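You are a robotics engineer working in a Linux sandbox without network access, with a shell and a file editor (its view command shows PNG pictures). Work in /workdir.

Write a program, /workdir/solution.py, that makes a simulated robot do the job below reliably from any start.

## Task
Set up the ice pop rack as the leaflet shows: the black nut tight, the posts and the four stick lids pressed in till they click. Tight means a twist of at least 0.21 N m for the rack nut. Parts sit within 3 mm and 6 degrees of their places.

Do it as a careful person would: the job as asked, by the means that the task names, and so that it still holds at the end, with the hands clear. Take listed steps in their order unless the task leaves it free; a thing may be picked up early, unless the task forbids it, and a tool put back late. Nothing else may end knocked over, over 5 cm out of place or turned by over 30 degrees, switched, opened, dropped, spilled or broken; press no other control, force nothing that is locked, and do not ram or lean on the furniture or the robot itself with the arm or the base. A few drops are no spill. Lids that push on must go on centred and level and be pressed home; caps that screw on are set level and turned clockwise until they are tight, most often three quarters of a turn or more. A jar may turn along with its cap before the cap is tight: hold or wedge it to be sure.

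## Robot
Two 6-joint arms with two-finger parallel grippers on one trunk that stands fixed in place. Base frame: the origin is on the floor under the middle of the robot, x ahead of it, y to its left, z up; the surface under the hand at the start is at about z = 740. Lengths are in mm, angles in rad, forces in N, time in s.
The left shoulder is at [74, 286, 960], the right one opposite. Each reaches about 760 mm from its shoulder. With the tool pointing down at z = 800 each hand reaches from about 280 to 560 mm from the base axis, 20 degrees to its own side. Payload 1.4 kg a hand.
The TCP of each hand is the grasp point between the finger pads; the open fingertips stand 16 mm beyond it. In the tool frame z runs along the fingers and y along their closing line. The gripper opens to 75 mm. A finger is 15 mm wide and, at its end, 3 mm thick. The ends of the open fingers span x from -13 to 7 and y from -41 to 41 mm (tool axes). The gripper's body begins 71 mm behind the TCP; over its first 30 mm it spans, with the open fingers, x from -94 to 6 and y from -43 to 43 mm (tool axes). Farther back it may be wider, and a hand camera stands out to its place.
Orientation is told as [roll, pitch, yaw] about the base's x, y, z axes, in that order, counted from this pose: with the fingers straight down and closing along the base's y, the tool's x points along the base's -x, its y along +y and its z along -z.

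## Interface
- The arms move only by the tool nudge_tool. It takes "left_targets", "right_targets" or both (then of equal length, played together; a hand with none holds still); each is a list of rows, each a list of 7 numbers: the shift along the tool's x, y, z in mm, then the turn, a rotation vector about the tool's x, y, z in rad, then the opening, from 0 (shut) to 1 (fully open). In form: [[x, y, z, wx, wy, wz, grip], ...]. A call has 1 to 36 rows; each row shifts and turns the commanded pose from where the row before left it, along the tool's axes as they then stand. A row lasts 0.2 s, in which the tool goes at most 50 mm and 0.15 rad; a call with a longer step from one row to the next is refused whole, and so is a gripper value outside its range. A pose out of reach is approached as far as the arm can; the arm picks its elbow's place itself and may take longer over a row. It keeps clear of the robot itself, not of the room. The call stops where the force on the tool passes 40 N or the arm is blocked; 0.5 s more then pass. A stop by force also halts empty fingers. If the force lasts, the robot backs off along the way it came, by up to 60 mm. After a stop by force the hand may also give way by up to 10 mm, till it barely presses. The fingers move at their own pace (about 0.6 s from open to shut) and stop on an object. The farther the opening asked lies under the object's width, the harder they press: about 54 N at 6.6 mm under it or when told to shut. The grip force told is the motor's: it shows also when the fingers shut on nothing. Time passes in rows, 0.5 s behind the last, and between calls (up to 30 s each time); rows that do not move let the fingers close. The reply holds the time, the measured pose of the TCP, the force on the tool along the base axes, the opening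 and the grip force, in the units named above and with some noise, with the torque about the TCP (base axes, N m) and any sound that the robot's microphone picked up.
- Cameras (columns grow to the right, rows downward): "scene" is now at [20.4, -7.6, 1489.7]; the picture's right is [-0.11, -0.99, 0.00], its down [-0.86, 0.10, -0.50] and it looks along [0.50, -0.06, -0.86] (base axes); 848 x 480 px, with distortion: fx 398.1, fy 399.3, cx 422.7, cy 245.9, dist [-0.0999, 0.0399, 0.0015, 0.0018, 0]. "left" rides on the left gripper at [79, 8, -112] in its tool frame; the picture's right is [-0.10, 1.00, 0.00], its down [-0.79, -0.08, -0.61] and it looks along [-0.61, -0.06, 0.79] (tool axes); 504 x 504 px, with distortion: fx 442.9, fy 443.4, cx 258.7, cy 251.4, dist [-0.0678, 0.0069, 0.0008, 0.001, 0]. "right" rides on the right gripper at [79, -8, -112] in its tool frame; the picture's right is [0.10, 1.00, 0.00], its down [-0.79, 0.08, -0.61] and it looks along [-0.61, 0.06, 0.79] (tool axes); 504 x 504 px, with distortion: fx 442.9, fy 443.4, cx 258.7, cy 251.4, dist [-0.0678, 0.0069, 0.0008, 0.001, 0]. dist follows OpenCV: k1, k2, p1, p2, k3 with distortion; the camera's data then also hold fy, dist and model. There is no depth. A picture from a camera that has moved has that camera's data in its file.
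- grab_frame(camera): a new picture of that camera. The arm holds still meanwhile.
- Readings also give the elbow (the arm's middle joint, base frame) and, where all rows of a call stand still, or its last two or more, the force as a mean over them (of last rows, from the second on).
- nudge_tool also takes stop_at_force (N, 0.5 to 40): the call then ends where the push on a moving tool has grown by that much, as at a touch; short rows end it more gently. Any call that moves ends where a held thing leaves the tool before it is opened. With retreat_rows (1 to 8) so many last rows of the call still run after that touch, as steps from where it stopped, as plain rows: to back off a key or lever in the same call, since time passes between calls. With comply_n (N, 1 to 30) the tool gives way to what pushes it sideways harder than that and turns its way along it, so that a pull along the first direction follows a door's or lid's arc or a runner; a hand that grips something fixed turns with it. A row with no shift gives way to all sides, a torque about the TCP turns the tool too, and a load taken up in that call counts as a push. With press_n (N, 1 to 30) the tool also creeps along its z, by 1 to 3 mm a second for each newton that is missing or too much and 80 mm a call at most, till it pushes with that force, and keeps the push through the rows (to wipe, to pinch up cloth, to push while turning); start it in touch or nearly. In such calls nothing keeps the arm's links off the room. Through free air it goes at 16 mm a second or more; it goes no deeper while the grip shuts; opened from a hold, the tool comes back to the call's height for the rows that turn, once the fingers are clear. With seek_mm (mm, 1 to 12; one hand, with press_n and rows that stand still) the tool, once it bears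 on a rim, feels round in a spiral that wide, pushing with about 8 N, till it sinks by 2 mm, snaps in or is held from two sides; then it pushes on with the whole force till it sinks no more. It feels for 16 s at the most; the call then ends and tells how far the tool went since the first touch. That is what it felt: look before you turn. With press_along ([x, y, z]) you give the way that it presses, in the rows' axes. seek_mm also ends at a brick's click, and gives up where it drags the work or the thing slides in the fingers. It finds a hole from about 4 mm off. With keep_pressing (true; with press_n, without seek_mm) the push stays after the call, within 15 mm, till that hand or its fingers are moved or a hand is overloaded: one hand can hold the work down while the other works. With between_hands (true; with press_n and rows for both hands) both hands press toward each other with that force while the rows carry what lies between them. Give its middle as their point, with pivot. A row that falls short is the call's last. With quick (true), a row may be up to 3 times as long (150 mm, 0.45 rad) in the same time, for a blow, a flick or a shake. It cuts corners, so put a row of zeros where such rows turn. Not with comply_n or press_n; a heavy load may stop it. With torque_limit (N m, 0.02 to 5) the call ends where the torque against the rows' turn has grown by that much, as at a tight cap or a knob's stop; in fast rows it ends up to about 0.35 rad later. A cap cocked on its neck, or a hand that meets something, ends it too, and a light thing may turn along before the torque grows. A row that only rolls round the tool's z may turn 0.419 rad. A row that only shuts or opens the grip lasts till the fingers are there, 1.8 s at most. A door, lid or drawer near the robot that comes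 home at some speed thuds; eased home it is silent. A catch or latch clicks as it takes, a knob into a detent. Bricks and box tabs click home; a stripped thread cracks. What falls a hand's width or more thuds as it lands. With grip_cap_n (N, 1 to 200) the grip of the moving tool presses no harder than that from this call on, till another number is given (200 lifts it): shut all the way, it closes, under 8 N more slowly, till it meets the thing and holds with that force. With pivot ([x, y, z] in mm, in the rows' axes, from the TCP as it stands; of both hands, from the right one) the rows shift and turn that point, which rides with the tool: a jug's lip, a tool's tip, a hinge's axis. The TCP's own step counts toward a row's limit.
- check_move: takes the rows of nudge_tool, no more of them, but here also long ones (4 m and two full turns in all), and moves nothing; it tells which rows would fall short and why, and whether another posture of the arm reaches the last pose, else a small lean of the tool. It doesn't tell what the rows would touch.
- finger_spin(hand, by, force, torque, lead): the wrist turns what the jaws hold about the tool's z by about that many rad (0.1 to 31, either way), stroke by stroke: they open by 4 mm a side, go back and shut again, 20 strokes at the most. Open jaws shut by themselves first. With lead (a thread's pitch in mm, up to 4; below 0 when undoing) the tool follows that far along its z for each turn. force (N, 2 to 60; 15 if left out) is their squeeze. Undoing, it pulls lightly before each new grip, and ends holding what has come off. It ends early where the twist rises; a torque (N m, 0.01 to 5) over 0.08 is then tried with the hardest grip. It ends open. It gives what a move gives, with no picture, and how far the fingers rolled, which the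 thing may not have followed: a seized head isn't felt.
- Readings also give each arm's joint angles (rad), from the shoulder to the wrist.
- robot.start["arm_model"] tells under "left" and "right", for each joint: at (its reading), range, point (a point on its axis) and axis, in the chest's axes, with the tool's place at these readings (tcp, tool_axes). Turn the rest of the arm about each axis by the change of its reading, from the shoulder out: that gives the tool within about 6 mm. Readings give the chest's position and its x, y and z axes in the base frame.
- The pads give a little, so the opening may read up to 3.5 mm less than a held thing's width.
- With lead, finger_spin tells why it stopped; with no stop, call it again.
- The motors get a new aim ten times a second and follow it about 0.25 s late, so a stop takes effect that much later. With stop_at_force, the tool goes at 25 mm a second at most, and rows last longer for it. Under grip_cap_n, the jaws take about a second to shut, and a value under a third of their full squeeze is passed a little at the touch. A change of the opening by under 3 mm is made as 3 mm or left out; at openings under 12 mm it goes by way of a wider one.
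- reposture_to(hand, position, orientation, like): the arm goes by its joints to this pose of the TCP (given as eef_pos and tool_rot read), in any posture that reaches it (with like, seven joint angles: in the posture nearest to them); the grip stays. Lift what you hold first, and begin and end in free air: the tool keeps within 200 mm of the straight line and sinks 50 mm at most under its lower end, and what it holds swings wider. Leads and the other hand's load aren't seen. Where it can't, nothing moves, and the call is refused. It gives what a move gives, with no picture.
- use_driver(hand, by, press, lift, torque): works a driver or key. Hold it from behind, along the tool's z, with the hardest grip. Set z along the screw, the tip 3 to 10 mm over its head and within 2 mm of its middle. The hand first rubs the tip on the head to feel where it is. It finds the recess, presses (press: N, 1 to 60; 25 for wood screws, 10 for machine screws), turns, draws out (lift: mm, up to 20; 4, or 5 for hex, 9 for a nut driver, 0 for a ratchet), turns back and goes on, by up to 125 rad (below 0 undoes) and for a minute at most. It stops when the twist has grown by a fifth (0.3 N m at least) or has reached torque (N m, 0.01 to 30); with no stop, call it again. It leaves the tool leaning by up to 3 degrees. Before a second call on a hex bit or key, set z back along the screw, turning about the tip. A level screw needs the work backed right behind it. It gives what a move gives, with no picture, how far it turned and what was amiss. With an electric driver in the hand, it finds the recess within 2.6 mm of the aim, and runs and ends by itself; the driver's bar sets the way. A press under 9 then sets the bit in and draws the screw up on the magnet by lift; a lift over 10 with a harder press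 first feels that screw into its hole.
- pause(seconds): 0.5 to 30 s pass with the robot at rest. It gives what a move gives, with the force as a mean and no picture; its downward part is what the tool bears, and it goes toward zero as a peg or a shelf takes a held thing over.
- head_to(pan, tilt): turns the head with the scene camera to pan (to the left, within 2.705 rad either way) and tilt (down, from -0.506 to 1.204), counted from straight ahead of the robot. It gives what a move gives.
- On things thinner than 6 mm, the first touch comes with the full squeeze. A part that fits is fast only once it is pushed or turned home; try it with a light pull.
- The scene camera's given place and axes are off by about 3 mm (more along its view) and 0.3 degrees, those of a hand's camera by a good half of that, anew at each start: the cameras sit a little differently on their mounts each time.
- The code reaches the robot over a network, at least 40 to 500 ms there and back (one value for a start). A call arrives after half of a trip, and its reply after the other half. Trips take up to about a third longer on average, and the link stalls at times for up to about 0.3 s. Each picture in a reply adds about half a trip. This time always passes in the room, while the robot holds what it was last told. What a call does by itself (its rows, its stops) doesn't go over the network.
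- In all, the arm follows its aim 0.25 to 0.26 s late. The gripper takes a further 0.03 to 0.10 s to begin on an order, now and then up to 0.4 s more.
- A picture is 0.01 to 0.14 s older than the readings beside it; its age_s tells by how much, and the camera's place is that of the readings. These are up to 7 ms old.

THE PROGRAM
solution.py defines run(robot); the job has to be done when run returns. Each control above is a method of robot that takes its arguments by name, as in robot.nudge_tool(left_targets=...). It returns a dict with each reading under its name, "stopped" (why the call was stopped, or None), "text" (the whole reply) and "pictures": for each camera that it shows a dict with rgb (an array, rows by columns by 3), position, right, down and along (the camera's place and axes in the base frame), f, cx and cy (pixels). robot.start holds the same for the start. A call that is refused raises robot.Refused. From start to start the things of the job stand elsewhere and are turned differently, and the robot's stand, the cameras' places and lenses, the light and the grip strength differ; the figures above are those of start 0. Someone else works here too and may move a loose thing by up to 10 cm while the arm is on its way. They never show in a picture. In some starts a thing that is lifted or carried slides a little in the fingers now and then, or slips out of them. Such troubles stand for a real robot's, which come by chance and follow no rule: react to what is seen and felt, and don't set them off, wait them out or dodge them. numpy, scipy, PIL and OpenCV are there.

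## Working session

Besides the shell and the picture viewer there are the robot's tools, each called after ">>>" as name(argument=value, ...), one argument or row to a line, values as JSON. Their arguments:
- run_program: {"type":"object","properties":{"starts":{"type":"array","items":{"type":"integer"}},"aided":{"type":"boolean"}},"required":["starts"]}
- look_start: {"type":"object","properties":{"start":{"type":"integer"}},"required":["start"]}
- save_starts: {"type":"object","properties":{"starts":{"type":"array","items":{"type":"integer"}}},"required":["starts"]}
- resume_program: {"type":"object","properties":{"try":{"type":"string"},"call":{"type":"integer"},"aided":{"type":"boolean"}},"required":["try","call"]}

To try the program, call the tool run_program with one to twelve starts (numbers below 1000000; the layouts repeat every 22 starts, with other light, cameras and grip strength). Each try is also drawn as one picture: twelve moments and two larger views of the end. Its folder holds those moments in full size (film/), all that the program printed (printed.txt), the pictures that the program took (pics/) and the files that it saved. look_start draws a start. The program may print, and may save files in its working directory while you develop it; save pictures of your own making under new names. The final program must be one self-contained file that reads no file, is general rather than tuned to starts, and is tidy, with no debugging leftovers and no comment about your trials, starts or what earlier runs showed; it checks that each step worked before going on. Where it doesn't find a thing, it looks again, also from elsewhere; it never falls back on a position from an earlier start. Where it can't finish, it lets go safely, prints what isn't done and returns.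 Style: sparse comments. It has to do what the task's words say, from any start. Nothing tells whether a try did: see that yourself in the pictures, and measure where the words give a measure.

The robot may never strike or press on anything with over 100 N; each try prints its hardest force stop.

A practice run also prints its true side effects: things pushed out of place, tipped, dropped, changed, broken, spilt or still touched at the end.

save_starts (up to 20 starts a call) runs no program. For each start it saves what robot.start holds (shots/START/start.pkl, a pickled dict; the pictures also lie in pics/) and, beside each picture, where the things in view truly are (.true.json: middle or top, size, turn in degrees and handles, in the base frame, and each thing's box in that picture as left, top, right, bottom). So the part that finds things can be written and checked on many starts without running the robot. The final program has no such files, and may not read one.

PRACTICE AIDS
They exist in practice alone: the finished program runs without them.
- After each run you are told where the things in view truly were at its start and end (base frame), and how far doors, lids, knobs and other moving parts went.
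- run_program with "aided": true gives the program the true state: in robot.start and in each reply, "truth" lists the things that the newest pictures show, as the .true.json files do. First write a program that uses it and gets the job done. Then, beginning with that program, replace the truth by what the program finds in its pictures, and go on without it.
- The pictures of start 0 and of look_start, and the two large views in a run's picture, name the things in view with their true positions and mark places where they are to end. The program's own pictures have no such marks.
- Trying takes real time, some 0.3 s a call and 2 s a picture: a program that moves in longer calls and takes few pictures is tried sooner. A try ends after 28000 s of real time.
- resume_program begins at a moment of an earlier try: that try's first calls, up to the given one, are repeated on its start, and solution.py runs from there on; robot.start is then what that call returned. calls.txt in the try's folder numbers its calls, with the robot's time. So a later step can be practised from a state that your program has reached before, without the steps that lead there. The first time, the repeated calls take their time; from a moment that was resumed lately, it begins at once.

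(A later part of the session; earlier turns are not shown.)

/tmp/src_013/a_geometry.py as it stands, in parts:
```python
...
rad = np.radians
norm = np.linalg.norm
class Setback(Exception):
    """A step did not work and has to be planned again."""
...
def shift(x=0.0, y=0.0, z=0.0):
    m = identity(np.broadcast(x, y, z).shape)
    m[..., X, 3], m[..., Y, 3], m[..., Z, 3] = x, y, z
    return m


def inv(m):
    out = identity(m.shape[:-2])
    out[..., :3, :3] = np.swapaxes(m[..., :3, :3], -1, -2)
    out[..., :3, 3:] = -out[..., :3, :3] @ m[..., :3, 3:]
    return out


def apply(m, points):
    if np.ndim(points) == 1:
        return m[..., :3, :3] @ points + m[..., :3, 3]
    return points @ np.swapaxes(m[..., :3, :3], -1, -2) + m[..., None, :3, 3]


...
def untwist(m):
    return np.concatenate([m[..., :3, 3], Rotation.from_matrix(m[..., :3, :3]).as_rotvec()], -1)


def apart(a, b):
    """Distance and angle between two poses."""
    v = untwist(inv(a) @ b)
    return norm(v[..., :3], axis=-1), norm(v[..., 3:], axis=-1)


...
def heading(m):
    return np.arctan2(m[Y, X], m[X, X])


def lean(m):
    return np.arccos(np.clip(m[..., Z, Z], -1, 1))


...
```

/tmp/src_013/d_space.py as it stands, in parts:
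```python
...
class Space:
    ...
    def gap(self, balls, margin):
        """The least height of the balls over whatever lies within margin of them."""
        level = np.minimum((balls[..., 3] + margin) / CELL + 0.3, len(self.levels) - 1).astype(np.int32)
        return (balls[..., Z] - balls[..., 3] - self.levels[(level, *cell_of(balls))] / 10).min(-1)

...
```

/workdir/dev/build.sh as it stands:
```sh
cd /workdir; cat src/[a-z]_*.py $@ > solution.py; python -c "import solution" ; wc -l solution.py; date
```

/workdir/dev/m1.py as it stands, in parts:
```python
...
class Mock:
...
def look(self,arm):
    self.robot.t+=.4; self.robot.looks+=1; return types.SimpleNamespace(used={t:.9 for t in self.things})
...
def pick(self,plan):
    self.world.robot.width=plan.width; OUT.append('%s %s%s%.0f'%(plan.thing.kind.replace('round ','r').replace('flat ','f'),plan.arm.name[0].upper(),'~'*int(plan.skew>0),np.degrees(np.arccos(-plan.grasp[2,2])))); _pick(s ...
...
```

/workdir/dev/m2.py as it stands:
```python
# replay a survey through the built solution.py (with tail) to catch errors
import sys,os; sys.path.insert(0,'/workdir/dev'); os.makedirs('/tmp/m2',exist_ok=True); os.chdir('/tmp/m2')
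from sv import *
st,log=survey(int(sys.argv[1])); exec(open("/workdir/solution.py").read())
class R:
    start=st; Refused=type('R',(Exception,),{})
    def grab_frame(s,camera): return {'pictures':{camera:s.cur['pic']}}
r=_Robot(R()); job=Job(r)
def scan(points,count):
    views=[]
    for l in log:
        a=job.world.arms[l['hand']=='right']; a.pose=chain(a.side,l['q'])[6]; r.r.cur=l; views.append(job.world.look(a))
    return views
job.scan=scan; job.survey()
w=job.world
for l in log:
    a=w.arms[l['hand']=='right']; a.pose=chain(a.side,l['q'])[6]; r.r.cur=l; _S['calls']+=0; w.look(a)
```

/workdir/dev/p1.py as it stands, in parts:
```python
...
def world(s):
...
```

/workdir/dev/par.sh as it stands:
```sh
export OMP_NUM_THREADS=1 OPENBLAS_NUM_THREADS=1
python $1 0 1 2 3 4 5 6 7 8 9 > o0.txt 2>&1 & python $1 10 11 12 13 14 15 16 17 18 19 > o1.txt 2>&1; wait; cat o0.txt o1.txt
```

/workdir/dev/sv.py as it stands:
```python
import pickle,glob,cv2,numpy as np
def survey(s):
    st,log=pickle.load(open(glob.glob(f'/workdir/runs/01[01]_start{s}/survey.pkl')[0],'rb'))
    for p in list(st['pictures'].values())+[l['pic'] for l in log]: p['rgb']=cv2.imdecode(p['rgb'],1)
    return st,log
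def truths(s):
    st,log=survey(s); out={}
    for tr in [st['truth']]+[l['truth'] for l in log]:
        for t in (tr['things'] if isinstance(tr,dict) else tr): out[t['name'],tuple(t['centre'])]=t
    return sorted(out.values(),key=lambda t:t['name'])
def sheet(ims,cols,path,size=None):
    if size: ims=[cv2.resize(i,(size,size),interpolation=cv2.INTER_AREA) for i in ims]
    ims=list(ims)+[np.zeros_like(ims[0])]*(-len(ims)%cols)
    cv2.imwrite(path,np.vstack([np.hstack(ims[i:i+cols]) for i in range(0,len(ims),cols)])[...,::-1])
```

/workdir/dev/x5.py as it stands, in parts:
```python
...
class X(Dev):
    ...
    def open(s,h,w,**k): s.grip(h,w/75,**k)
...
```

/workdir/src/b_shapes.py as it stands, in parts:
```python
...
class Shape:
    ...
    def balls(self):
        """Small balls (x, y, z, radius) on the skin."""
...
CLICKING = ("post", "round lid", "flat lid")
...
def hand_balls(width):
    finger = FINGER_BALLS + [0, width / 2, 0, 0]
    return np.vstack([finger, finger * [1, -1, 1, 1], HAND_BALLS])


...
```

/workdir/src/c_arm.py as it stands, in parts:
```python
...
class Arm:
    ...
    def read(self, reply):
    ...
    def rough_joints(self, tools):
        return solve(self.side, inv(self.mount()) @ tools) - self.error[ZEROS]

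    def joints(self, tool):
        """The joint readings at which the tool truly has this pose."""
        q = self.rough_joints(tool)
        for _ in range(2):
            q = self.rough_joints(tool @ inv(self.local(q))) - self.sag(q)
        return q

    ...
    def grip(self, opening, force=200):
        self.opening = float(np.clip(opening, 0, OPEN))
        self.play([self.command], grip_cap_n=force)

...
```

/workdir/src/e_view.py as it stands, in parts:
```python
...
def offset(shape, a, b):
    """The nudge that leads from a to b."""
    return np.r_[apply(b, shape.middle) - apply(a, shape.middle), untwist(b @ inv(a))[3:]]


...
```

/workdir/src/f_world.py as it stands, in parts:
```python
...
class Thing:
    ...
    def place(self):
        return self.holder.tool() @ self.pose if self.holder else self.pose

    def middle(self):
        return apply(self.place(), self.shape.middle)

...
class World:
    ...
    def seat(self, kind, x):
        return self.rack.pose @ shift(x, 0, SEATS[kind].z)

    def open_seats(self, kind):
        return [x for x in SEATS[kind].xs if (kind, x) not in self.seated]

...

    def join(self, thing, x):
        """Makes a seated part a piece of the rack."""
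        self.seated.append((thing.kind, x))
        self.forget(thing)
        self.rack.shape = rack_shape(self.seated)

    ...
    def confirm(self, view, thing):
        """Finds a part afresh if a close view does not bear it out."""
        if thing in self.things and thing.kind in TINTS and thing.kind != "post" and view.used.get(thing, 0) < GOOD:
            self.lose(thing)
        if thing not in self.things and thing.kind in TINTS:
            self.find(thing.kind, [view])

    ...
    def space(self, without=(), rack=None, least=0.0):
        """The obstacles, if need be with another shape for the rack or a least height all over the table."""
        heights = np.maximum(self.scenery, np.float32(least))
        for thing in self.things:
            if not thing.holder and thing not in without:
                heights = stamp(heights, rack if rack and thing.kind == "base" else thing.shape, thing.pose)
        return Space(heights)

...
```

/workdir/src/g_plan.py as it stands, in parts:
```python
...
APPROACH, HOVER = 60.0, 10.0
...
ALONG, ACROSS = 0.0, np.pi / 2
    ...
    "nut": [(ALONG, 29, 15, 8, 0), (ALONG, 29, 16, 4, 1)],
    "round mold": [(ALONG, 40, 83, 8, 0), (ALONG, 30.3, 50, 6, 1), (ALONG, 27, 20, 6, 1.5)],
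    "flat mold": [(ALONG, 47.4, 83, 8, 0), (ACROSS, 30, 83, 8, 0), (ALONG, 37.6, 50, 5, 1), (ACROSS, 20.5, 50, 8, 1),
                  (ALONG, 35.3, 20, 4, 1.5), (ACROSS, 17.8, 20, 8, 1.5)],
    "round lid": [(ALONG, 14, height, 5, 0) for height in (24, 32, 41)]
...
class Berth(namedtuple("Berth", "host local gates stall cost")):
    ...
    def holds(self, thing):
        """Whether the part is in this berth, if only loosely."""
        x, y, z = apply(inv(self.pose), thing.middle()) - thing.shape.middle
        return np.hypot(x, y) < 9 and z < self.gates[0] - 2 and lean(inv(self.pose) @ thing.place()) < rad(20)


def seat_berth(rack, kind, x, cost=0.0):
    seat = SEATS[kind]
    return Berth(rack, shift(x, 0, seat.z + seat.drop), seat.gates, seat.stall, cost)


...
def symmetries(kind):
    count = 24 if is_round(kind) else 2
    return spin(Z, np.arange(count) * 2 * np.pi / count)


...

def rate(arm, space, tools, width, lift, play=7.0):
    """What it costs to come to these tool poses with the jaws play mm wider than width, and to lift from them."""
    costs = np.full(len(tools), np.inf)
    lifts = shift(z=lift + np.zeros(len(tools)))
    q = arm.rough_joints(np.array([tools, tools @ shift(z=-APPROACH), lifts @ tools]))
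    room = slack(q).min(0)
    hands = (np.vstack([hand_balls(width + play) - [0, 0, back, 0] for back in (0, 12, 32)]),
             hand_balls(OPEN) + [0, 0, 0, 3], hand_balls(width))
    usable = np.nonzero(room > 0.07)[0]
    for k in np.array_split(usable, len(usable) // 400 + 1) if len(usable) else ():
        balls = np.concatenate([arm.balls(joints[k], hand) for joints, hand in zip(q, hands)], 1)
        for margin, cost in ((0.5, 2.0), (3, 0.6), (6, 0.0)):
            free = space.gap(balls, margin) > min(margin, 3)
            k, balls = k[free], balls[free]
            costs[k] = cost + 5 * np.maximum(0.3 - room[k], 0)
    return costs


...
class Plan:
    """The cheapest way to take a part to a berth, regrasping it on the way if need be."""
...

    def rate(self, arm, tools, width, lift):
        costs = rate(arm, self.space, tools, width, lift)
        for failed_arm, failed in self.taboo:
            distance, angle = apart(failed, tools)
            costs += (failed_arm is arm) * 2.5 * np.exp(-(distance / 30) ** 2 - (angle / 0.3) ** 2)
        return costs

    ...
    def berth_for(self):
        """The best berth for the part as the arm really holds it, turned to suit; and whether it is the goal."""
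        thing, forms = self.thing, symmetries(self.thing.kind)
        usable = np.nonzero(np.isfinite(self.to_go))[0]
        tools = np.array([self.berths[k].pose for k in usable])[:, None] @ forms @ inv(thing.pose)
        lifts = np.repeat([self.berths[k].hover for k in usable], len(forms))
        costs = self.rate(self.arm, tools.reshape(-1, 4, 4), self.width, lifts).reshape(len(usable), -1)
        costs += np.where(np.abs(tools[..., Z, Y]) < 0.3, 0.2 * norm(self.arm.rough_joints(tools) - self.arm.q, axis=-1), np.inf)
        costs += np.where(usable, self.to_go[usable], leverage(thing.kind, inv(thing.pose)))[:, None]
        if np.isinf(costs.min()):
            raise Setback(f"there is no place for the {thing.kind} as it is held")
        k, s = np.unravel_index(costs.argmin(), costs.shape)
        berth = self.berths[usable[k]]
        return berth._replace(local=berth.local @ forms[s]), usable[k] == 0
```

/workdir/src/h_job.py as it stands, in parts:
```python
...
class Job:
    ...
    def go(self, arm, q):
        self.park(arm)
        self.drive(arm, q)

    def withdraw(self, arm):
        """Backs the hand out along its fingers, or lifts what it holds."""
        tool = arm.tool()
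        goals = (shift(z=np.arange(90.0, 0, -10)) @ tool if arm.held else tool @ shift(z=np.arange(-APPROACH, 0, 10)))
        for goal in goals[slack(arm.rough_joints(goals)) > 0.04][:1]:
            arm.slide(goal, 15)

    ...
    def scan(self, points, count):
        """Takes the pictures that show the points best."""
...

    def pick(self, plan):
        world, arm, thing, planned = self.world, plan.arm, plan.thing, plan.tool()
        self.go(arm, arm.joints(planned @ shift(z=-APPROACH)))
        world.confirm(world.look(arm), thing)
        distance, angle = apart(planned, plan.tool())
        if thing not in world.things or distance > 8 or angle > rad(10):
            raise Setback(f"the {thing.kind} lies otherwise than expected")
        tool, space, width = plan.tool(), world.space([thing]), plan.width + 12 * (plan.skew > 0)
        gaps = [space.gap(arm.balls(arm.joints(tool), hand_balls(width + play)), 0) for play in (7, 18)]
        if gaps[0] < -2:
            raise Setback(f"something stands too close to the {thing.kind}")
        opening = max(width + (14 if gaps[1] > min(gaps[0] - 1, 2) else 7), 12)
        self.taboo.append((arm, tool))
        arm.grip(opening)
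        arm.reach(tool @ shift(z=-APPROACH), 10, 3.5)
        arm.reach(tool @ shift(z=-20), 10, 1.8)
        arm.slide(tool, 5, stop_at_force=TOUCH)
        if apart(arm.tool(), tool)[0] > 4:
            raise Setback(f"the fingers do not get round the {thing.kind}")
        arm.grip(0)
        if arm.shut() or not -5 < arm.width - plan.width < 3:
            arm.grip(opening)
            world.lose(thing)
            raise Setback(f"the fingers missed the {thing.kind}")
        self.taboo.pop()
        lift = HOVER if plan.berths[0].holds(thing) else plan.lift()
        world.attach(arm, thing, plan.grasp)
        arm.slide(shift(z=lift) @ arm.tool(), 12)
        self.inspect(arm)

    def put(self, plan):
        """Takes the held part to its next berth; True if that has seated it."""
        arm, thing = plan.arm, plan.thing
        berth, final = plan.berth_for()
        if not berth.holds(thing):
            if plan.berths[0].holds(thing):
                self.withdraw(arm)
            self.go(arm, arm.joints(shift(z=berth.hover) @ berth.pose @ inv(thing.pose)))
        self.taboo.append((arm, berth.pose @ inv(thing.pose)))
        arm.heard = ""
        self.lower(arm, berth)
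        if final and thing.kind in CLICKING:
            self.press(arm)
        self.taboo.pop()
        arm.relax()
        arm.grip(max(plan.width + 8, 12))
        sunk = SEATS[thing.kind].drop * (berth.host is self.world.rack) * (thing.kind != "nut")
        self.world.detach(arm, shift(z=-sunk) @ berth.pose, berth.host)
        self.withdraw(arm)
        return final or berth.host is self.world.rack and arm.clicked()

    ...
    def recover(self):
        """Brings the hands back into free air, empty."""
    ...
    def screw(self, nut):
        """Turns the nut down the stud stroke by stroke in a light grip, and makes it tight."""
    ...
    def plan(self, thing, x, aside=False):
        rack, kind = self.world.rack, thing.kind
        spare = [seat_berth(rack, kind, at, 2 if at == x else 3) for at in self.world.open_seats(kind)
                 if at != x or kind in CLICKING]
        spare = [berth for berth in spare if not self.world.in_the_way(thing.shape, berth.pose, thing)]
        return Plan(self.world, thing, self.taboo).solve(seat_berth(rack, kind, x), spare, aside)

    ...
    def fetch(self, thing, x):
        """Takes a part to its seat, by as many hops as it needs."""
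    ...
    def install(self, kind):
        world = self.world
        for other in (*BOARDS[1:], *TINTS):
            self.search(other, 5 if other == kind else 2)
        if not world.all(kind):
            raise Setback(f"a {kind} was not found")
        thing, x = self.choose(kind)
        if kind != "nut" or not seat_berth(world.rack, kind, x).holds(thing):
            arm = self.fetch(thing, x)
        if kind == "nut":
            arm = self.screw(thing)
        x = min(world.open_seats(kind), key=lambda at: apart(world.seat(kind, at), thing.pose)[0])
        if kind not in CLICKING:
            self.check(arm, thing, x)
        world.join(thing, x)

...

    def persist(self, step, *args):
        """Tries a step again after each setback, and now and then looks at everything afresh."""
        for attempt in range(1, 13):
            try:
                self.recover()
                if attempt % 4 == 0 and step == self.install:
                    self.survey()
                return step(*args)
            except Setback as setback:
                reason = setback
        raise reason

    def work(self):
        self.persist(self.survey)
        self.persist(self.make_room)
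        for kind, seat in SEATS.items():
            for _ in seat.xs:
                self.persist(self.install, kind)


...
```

```bash
cd /workdir/dev; cat > m3.py <<'EOF'
# mock until the first setback, then keep the job for inspection
from m1 import *
import m1
class Stop(Exception): pass
def until(s):
    w=world(s); w.seated=[]; m=Mock(w.robot.start); m.looks=0; job=m.job=Job(m); w.robot=m; job.world=w; m1.OUT=[]
    for a in w.arms: a.robot=m
    job.survey=lambda:None
    job.persist=lambda step,*a:(job.recover(),step(*a))
    try: job.work()
    except Setback as e: print(s,m1.OUT,e); return job,sys.exc_info()[2]
def topview(job,path='/tmp/m.png'):
    w=job.world; h=w.space().levels[0]/10.
    im=cv2.applyColorMap(np.uint8(np.clip((h-740)*1.6,0,255)),cv2.COLORMAP_TURBO)[::-1,::-1]
    cv2.imwrite(path,cv2.resize(im[60:360],None,fx=2,fy=2,interpolation=cv2.INTER_NEAREST))
if __name__=='__main__':
    for s in map(int,sys.argv[1:]):
        job,tb=until(s); w=job.world; topview(job,f'/tmp/top{s}.png')
        for t in w.things: print('  ',t.kind,t.middle().round(),round(np.degrees(lean(t.place()))),round(np.degrees(heading(t.place()))))
EOF
export OMP_NUM_THREADS=1 OPENBLAS_NUM_THREADS=1; (python m3.py 10 12 > o0.txt 2>&1 & python m3.py 15 > o1.txt 2>&1; wait; cat o0.txt o1.txt | cut -c1-420); python -c "
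import cv2,numpy as np
cv2.imwrite('/tmp/m.png',np.vstack([cv2.imread(f'/tmp/top{s}.png')[:,150:1300] for s in (10,12,15)]))"
```

```text
10 ['post L10', 'post L10', 'plate L25', 'nut L0', 'rmold L10', 'rmold L~80', 'fmold L20', 'fmold L20', 'rlid L60', 'rlid R10', 'rlid R90', '!!there is no place for the round lid as it is held'] there is no place for the round lid as it is held
   base [368.  53. 814.] 0 -89
   mold board [389. 416. 755.] 0 -99
   lid board [ 369. -306.  773.] 0 -87
   round lid [ 200. -185.  875.] 111 104
   flat lid [ 511. -335.  760.] 107 -91
   flat lid [ 361. -362.  763.] 100 -146
   plate rest [499.  48. 747.] 0 -91
12 ['post R20', 'post L10', 'rlid R60', 'plate R17', 'nut R10', 'rmold R20', 'rmold L50', 'fmold L20', '!!the flat mold cannot be brought to its place'] the flat mold cannot be brought to its place
   base [ 424. -148.  797.] 0 -90
   mold board [427. 167. 755.] 0 -90
   lid board [ 409. -513.  773.] 0 -91
   flat mold [424. -45. 801.] 0 -90
   flat mold [598.  52. 783.] 0 25
   round lid [ 294. -748.  763.] 110 -129
   round lid [ 528. -434.  763.] 111 114
   flat lid [ 259. -353.  761.] 107 35
   flat lid [ 475. -629.  759.] 107 158
   plate rest [ 546. -200.  747.] 0 -91
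15 ['post L30', 'post L10', 'flid R60', 'plate R25', 'nut L50', 'rmold L30', 'rmold L20', 'fmold L40', 'fmold L30', 'rlid R90', '!!something stands too close to the round lid'] something stands too close to the round lid
   base [470.   3. 797.] 0 -90
   mold board [474. 318. 755.] 0 -90
   lid board [ 432. -313.  773.] 0 -83
   round lid [ 550. -375.  762.] 111 168
   round lid [ 309. -371.  762.] 110 -121
   flat lid [336. -40. 761.] 107 -80
   flat lid [ 381. -283.  805.] 0 -53
   plate rest [637. -59. 747.] 0 -102
```

View /tmp/m.png

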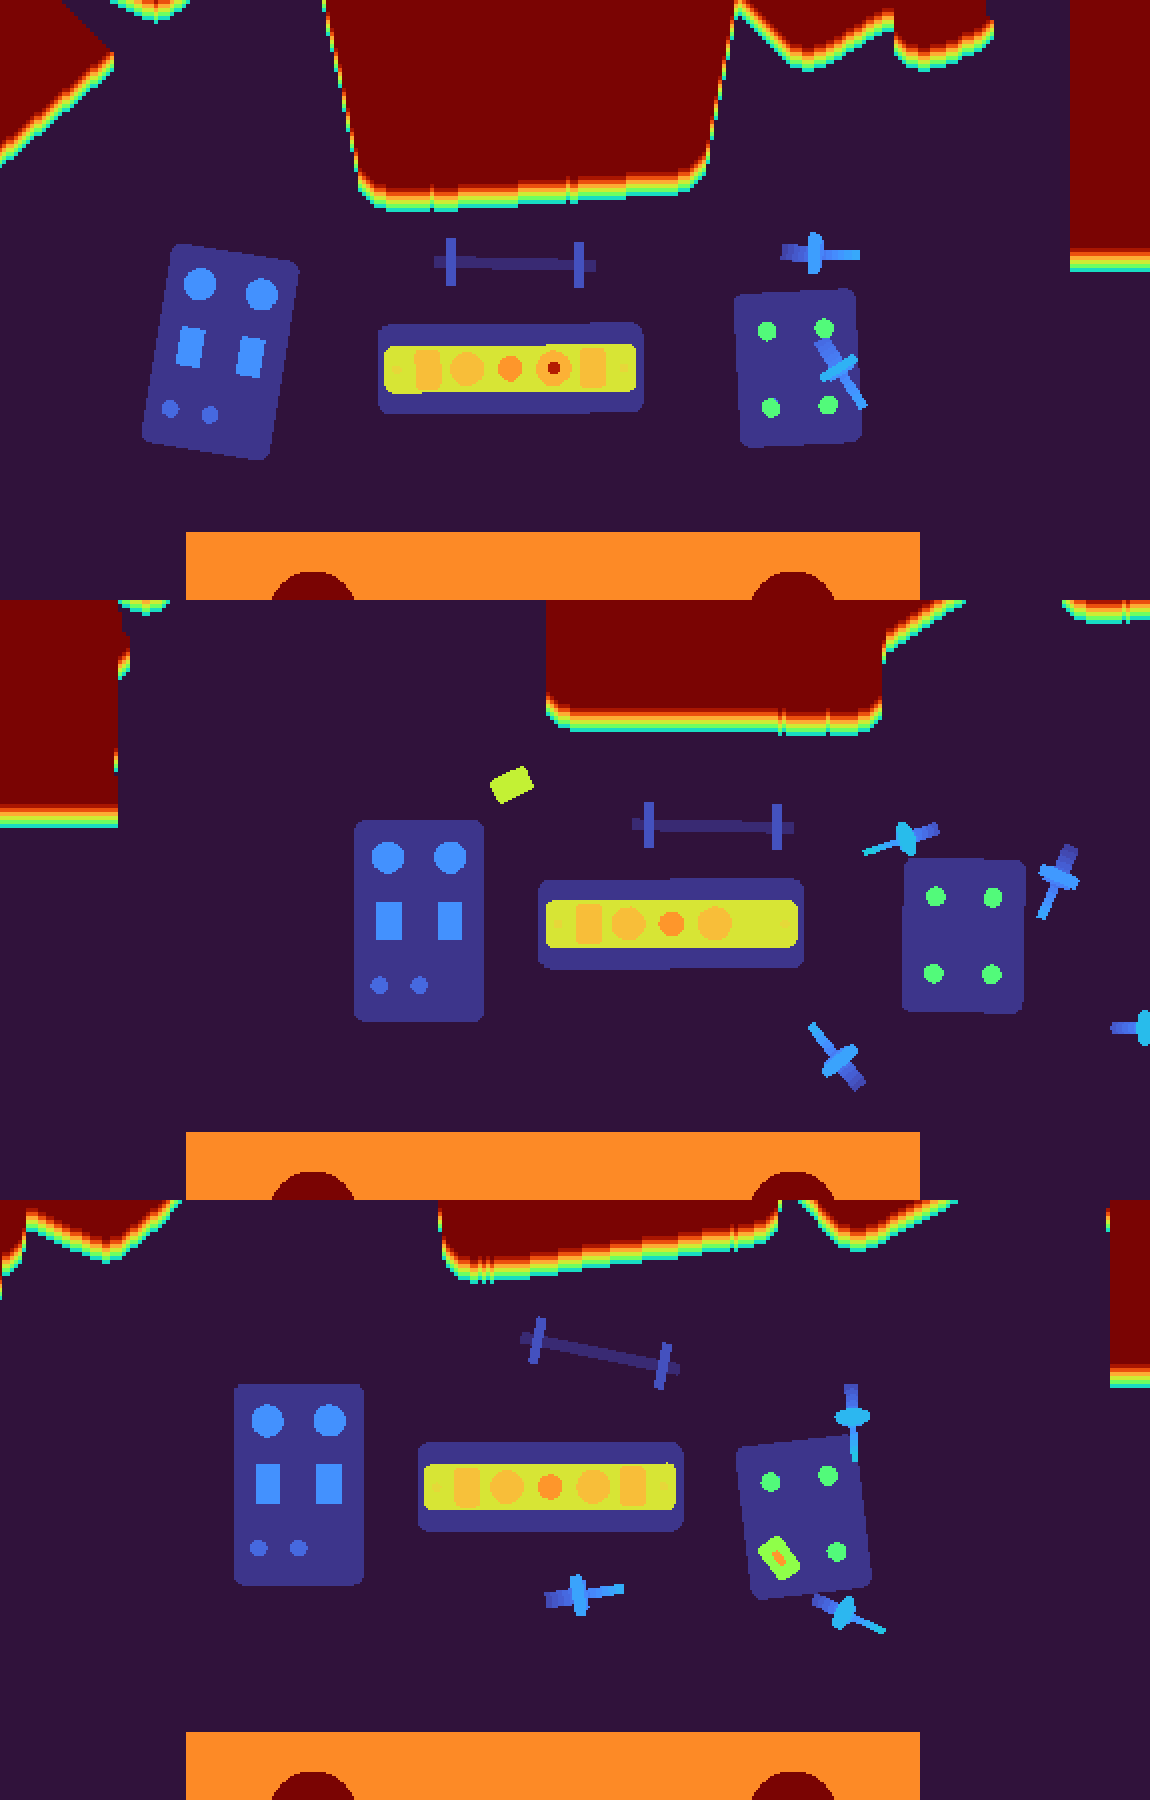

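```bash
cd /workdir; cat > dev/ed.py <<'EOF'
B, C, D, E, F, G, H = ["/workdir/src/%s.py" % n for n in "b_shapes c_arm d_space e_view f_world g_plan h_job".split()]
A = "/workdir/src/a_geometry.py"
def sub(path, old, new):
    s = open(path).read(); assert s.count(old) == 1, (path, old, s.count(old))
    open(path, "w").write(s.replace(old, new))
def cut(path, start, end, new):
    s = open(path).read(); assert s.count(start) == 1, (start, s.count(start)); a = s.index(start); b = s.index(end, a) if end else len(s)
    open(path, "w").write(s[:a] + new + s[b:])
EOF
cd dev; python - <<'EOF'
from ed import *
sub(G, '"round mold": [(ALONG, 40, 83, 8, 0), ', '"round mold": [(ALONG, 40, 83, 8, 0), (ALONG, 40, 84, 4, 1.5), ')
sub(G, '''    "flat mold": [(ALONG, 47.4, 83, 8, 0), (ACROSS, 30, 83, 8, 0), (ALONG, 37.6, 50, 5, 1), (ACROSS, 20.5, 50, 8, 1),
                  (ALONG, 35.3, 20, 4, 1.5), (ACROSS, 17.8, 20, 8, 1.5)],''', '''    "flat mold": [(ALONG, 47.4, 83, 8, 0), (ACROSS, 30, 83, 8, 0), (ALONG, 47.4, 84, 4, 1.5), (ACROSS, 30, 84, 4, 1.5),
                  (ALONG, 37.6, 50, 5, 1), (ACROSS, 20.5, 50, 8, 1), (ALONG, 35.3, 20, 4, 1.5), (ACROSS, 17.8, 20, 8, 1.5)],''')
cut(H, "    def pick(self, plan):", "        arm.grip(opening)\n        arm.reach", '''    def pick(self, plan):
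        world, arm, thing, planned = self.world, plan.arm, plan.thing, plan.tool()
        self.taboo.append((arm, planned))
        self.go(arm, arm.joints(planned @ shift(z=-APPROACH)))
        world.confirm(world.look(arm), thing)
        distance, angle = apart(planned, plan.tool())
        if thing not in world.things or distance > 8 or angle > rad(10):
            self.taboo.pop()
            raise Setback(f"the {thing.kind} lies otherwise than expected")
        tool, space, width = plan.tool(), world.space([thing]), plan.width + 12 * (plan.skew > 0)
        gaps = [space.gap(arm.balls(arm.rough_joints(tool), hand_balls(width + play)), 0) for play in (7, 18)]
        if gaps[0] < -2:
            raise Setback(f"something stands too close to the {thing.kind}")
        opening = max(width + (14 if gaps[1] > min(gaps[0] - 1, 2) else 7), 12)
''')
cut(H, "        if not berth.holds(thing):\n            if plan.berths", '        arm.heard = ""', '''        self.taboo.append((arm, berth.pose @ inv(thing.pose)))
        if not berth.holds(thing):
            if plan.berths[0].holds(thing):
                self.withdraw(arm)
            self.go(arm, arm.joints(shift(z=berth.hover) @ berth.pose @ inv(thing.pose)))
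''')
sub(H, "for at in self.world.open_seats(kind)\n                 if at != x or kind in CLICKING]", "for at in self.world.open_seats(kind) if kind in CLICKING]")
cut(H, '        if kind != "nut" or not seat_berth', "    def persist", '''        if kind in CLICKING:
            self.fetch(thing, x)
            x = min(world.open_seats(kind), key=lambda at: apart(world.seat(kind, at), thing.pose)[0])
        elif kind == "nut":
            if not seat_berth(world.rack, kind, x).holds(thing):
                self.fetch(thing, x)
            self.check(self.screw(thing), thing, x)
        elif not world.sits(thing, x):
            self.check(self.fetch(thing, x), thing, x)
        world.join(thing, x)

    def check(self, arm, thing, x):
        """Makes sure by sight that a part sits in its seat."""
        world = self.world
        if thing not in world.look(arm).used and thing in world.things:
            self.scan(apply(thing.pose, thing.shape.balls[:, :3]), 2)
        if thing not in world.things or not world.sits(thing, x):
            raise Setback(f"the {thing.kind} does not sit right")

''')
sub(F, '''    def join(self, thing, x):''', '''    def sits(self, thing, x):
        miss = offset(thing.shape, self.seat(thing.kind, x), thing.pose)
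        return norm(miss[:3]) < 3 and lean(thing.pose) < rad(5)

    def join(self, thing, x):''')
EOF
cat > /tmp/d.py <<'EOF'
import sys; sys.path.insert(0,'/workdir/dev')
from m3 import *
_bf=Plan.berth_for
def bf(self):
    try: return _bf(self)
    except Setback:
        th=self.thing; print('grasp dev',untwist(self.grasp@th.pose)*[1,1,1,57,57,57],'usable',np.isfinite(self.to_go).sum(),'cost',self.cost,'skew',self.skew,self.width)
        us=np.nonzero(np.isfinite(self.to_go))[0]; forms=symmetries(th.kind)
        for name,g in(('planned',self.grasp),('real',inv(th.pose))):
            tools=np.array([self.berths[k].pose for k in us])[:,None]@forms@g
            c=self.rate(self.arm,tools.reshape(-1,4,4),self.width,np.repeat([self.berths[k].hover for k in us],len(forms))).reshape(len(us),-1)
            ok=np.abs(tools[...,Z,Y])<.3; print(name,np.isfinite(c).sum(),np.sort(c[ok])[:5], np.sort(np.abs(tools[...,Z,Y])[np.isfinite(c)])[:5])
        raise
Plan.berth_for=bf
until(10)
EOF
python /tmp/d.py
```

```text
grasp dev [ 4.23 -1.13  1.76 -0.   -0.   -0.  ] usable 6 cost 6.80990033367774 skew 0 14.0
planned 2 [3.05 3.05  inf  inf  inf] [0. 0.]
real 0 [inf inf inf inf inf] []
grasp dev [ 4.23 -1.13  1.76 -0.   -0.   -0.  ] usable 6 cost 6.80990033367774 skew 0 14.0
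planned 2 [3.05 3.05  inf  inf  inf] [0. 0.]
real 0 [inf inf inf inf inf] []
10 ['post L10', 'post L10', 'plate L25', 'nut L0', 'rmold L10', 'rmold L80', 'fmold L20', 'fmold L20', 'rlid L60', 'rlid R10', 'rlid R90', '!!there is no place for the round lid as it is held'] there is no place for the round lid as it is held
```

```bash
cd /workdir/dev; python - <<'EOF'
from ed import *
sub(G, '''def rate(arm, space, tools, width, lift, play=7.0):
    """What it costs to come to these tool poses with the jaws play mm wider than width, and to lift from them."""
''', '''def rate(arm, space, tools, width, lift, play=7.0, reserve=1):
    """What it costs to come to these tool poses with the jaws play mm wider than width, and to lift from them.

    With reserve, some room is kept for a part that will not lie in the hand quite as planned.
    """
''')
sub(G, "usable = np.nonzero(room > 0.07)[0]", "usable = np.nonzero(room > 0.035 * (1 + reserve))[0]")
sub(G, "for margin, cost in ((0.5, 2.0), (3, 0.6), (6, 0.0)):", "for margin, cost in ((1.5 * reserve - 1, 2.5), (3, 0.6), (6, 0.0)):")
sub(G, '''    def rate(self, arm, tools, width, lift):
        costs = rate(arm, self.space, tools, width, lift)
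''', '''    def rate(self, arm, tools, width, lift, reserve=1):
        costs = rate(arm, self.space, tools, width, lift, reserve=reserve)
''')
sub(G, "self.width, lifts).reshape(len(usable), -1)", "self.width, lifts, 0).reshape(len(usable), -1)")
EOF
export OMP_NUM_THREADS=1 OPENBLAS_NUM_THREADS=1; timeout 575 sh par.sh m1.py | cut -c1-420
```

```text
0 rss 163 cpu 48 sim 763 calls 343 looks 69 post R30, post L10, plate R25, nut R10, rmold L20, rmold L40, fmold R60, fmold L70, rlid R90, rlid R10, rlid R150, rlid R80, rlid L20, flid R110, flid R80, flid R20, flid R120, flid R80, flid R10
1 rss 166 cpu 40 sim 789 calls 361 looks 71 post L40, post R10, post L10, plate L25, nut L20, rmold R20, rmold L20, fmold L40, fmold L30, rlid R60, rlid L20, rlid R100, rlid R60, rlid R10, flid R90, flid L80, flid L10, flid R140, flid R80, flid R10
2 rss 169 cpu 31 sim 712 calls 320 looks 63 post L40, post R10, post L10, plate R25, nut L20, rmold R20, rmold R20, fmold L40, fmold L20, rlid R10, rlid R70, rlid R10, flid R70, flid R20, flid R140, flid R80, flid R10
3 rss 169 cpu 38 sim 768 calls 333 looks 66 flid L110, post L30, post L10, plate L25, nut L20, rmold R10, rmold L0, fmold L10, fmold L30, rlid R60, rlid L10, rlid R110, rlid R60, rlid R10, flid L80, flid R20, flid R70, flid R20
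4 rss 173 cpu 35 sim 787 calls 370 looks 68 flid R50, flid R~150, post L30, post L10, plate L25, nut L20, rmold L30, rmold L20, fmold L30, fmold R30, rlid L80, rlid R20, rlid R60, rlid R80, rlid L20, flid L50, flid L20, flid R80, flid R20
5 rss 177 cpu 41 sim 839 calls 390 looks 73 post R60, post R10, post L20, plate R42, nut L40, rmold L50, rmold L50, fmold L50, fmold R40, rlid R60, rlid R60, rlid R30, rlid R150, rlid L80, rlid R20, flid R60, flid R40, flid L80, flid L80, flid R20
6 rss 177 cpu 46 sim 839 calls 386 looks 74 fmold R~40, post L30, post L10, rlid R150, plate L25, nut L10, rmold R20, rmold L10, fmold R20, fmold L10, rlid R80, rlid R10, rlid R130, rlid L60, rlid L10, flid R80, flid R40, flid L10, flid R60, flid R80, flid R10
7 rss 177 cpu 47 sim 756 calls 330 looks 65 flid R80, post L30, post L10, plate L25, nut R0, rmold L20, rmold L30, fmold L40, fmold L40, rlid R80, rlid R10, rlid R90, rlid R60, rlid R10, flid R20, flid R~80, flid L80, flid R10
8 rss 181 cpu 48 sim 829 calls 388 looks 72 post L40, post R10, post L10, rlid R70, plate R33, nut L20, rmold R20, rmold L20, fmold L50, fmold L20, rlid R60, rlid R20, rlid R90, rlid L20, flid R80, flid L80, flid R20, flid R140, flid L80, flid L20
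9 rss 183 cpu 51 sim 735 calls 327 looks 65 flid R100, post R20, post L10, plate R25, nut R0, rmold R10, rmold R40, fmold L50, fmold L20, rlid R60, rlid R10, rlid R80, rlid R10, flid R80, flid R10, flid R90, flid R80, flid R10
10 rss 155 cpu 42 sim 742 calls 333 looks 65 post L10, post L10, plate L25, nut L0, rmold L10, rmold L80, fmold L20, fmold L20, rlid L60, rlid R10, rlid R90, rlid L10, flid R70, flid R50, flid L10, flid R140, flid R80, flid R10
11 rss 167 cpu 35 sim 719 calls 316 looks 63 post L30, post L10, plate L25, nut L20, rmold L20, rmold L10, fmold L30, fmold L10, rlid R70, rlid R10, rlid R110, rlid R60, rlid R10, flid R80, flid R20, flid R60, flid R10
12 rss 170 cpu 43 sim 844 calls 371 looks 75 post R20, post L10, rlid R60, plate R17, nut R10, rmold R20, rmold L50, fmold L0, fmold R20, fmold L40, rlid R60, rlid R10, rlid R110, rlid L60, rlid R10, flid R150, flid R80, flid R10, flid R100, flid R80, flid R20
13 rss 170 cpu 49 sim 827 calls 360 looks 72 post R20, post L10, rlid R90, plate L25, nut R50, rmold R0, rmold L40, fmold R10, fmold L100, fmold R40, rlid R60, rlid R10, rlid R70, rlid R10, flid R70, flid L80, flid R10, flid R100, flid R80, flid R10
14 rss 173 cpu 43 sim 733 calls 330 looks 65 post R30, post L10, plate L25, nut R40, rmold R0, rmold R0, fmold L40, fmold L0, rlid R110, rlid R60, rlid R10, rlid R120, rlid R60, rlid R10, flid R80, flid R10, flid R80, flid R10
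15 rss 176 cpu 34 sim 789 calls 371 looks 68 post L30, post L10, flid R60, plate R25, nut L50, rmold L30, rmold L20, fmold L40, fmold L30, rlid R90, rlid R20, rlid R140, rlid L60, rlid L20, flid R50, flid L20, flid L60, flid R80, flid R20
16 rss 176 cpu 43 sim 789 calls 360 looks 70 post L20, post L10, plate L25, nut L10, rmold L20, rmold L20, fmold R20, fmold L10, rlid R90, rlid L20, rlid R100, rlid R60, rlid L10, flid R100, flid R80, flid L20, flid L150, flid R80, flid R10
17 rss 177 cpu 47 sim 767 calls 343 looks 69 post L10, post L10, rlid R70, plate L25, nut L0, rmold L10, rmold L0, fmold L20, fmold L40, rlid R20, rlid R40, rlid R10, flid R110, flid R80, flid R40, flid L10, flid R150, flid R80, flid R10
18 rss 187 cpu 54 sim 766 calls 342 looks 68 post R30, post L10, plate L25, nut R20, rmold L40, rmold L120, rmold L50, fmold R20, fmold R0, rlid R60, rlid R10, rlid R80, rlid R10, flid R110, flid R80, flid R10, flid R140, flid L80, flid L20
19 rss 187 cpu 55 sim 806 calls 368 looks 74 fmold R40, post R40, post R10, post L10, plate R17, nut L20, rmold R30, rmold L20, fmold R30, fmold L40, rlid R60, rlid R60, rlid R20, rlid R80, rlid R10, flid R110, flid R80, flid R20, flid R100, flid R80, flid R10
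```

```bash
cd /workdir; sh dev/build.sh dev/tail.py; cd dev; echo 'print("rss", __import__("resource").getrusage(0).ru_maxrss//1024)' >> m2.py; python m2.py 4; tail -20 /tmp/m2/log.txt | cut -c1-200; free -m
```

```text
2202 solution.py
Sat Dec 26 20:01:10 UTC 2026
rss 218
 12   0.0  found flat mold[540.3 317.2 789.7] l0
 12   0.0  found round lid[ 317.9 -112.   762.3] l111
 12   0.0  found round lid[ 610.9 -262.6  765.1] l111
 12   0.0  found flat lid[569.9  -7.7 762.5] l98
 12   0.0  found flat lid[648.1 -64.9 758. ] l107
 12   0.0  found post[338.5 332.3 793.1] l0
 12   0.0  found post[336.9 382.2 793.2] l0
 12   0.0  STATE [] cpu 23
 13   0.0  look 0.8s base 0.70 d233.6; plate 0.77 d332.2; lid board 0.61 d864.5; flat mold 0.74 d444.0; flat lid 0.78 d391.7; flat lid 0.70 d563.4; round lid 0.70 d896.8; nut 0.75 d278.8;
 14   0.0  look 0.6s round mold 0.86 d568.2; BAD post 0.46/0.85
 15   0.0  look 0.7s mold board 0.64 d296.5; flat mold 0.69 d335.5; round mold 0.79 d214.2; round mold 0.85 d294.0; post 0.63 d254.2; BAD post 0.42/0.93
 16   0.0  look 0.5s base 0.66 d530.5; plate 0.66 d431.6; flat lid 0.80 d538.1; flat lid 0.70 d586.2;
 17   0.0  look 0.4s lid board 0.79 d520.6; round lid 0.86 d348.1; round lid 0.86 d606.8;
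 18   0.0  look 0.5s base 0.88 d572.7; mold board 0.60 d635.8; flat mold 0.61 d751.7; round mold 0.83 d807.6; round mold 0.86 d924.4;
 19   0.0  look 0.5s base 0.78 d60.8; plate 0.51 d256.3; lid board 0.74 d477.2; flat mold 0.79 d181.8; round lid 0.81 d302.2;
 20   0.0  look 0.9s base 0.77 d299.3; plate 0.77 d342.7; mold board 0.72 d352.0; flat mold 0.75 d243.3; flat mold 0.75 d381.8; round lid 0.77 d219.0; round mold 0.83 d432.9; post 0.69 d349.0; nut 0.8
 21   0.0  look 0.4s lid board 0.68 d575.1; round lid 0.76 d726.8;
 22   0.0  look 0.3s lid board 0.75 d260.6;
 23   0.0  look 0.4s lid board 0.67 d230.2; round lid 0.83 d292.8;
 24   0.0  look 0.7s base 0.72 d281.0; mold board 0.71 d783.1; post 0.64 d864.6; nut 0.84 d483.1; BAD post 0.46/0.89
               total        used        free      shared  buff/cache   available
Mem:            3984         348        3467          13         393        3635
Swap:              0           0           0
```

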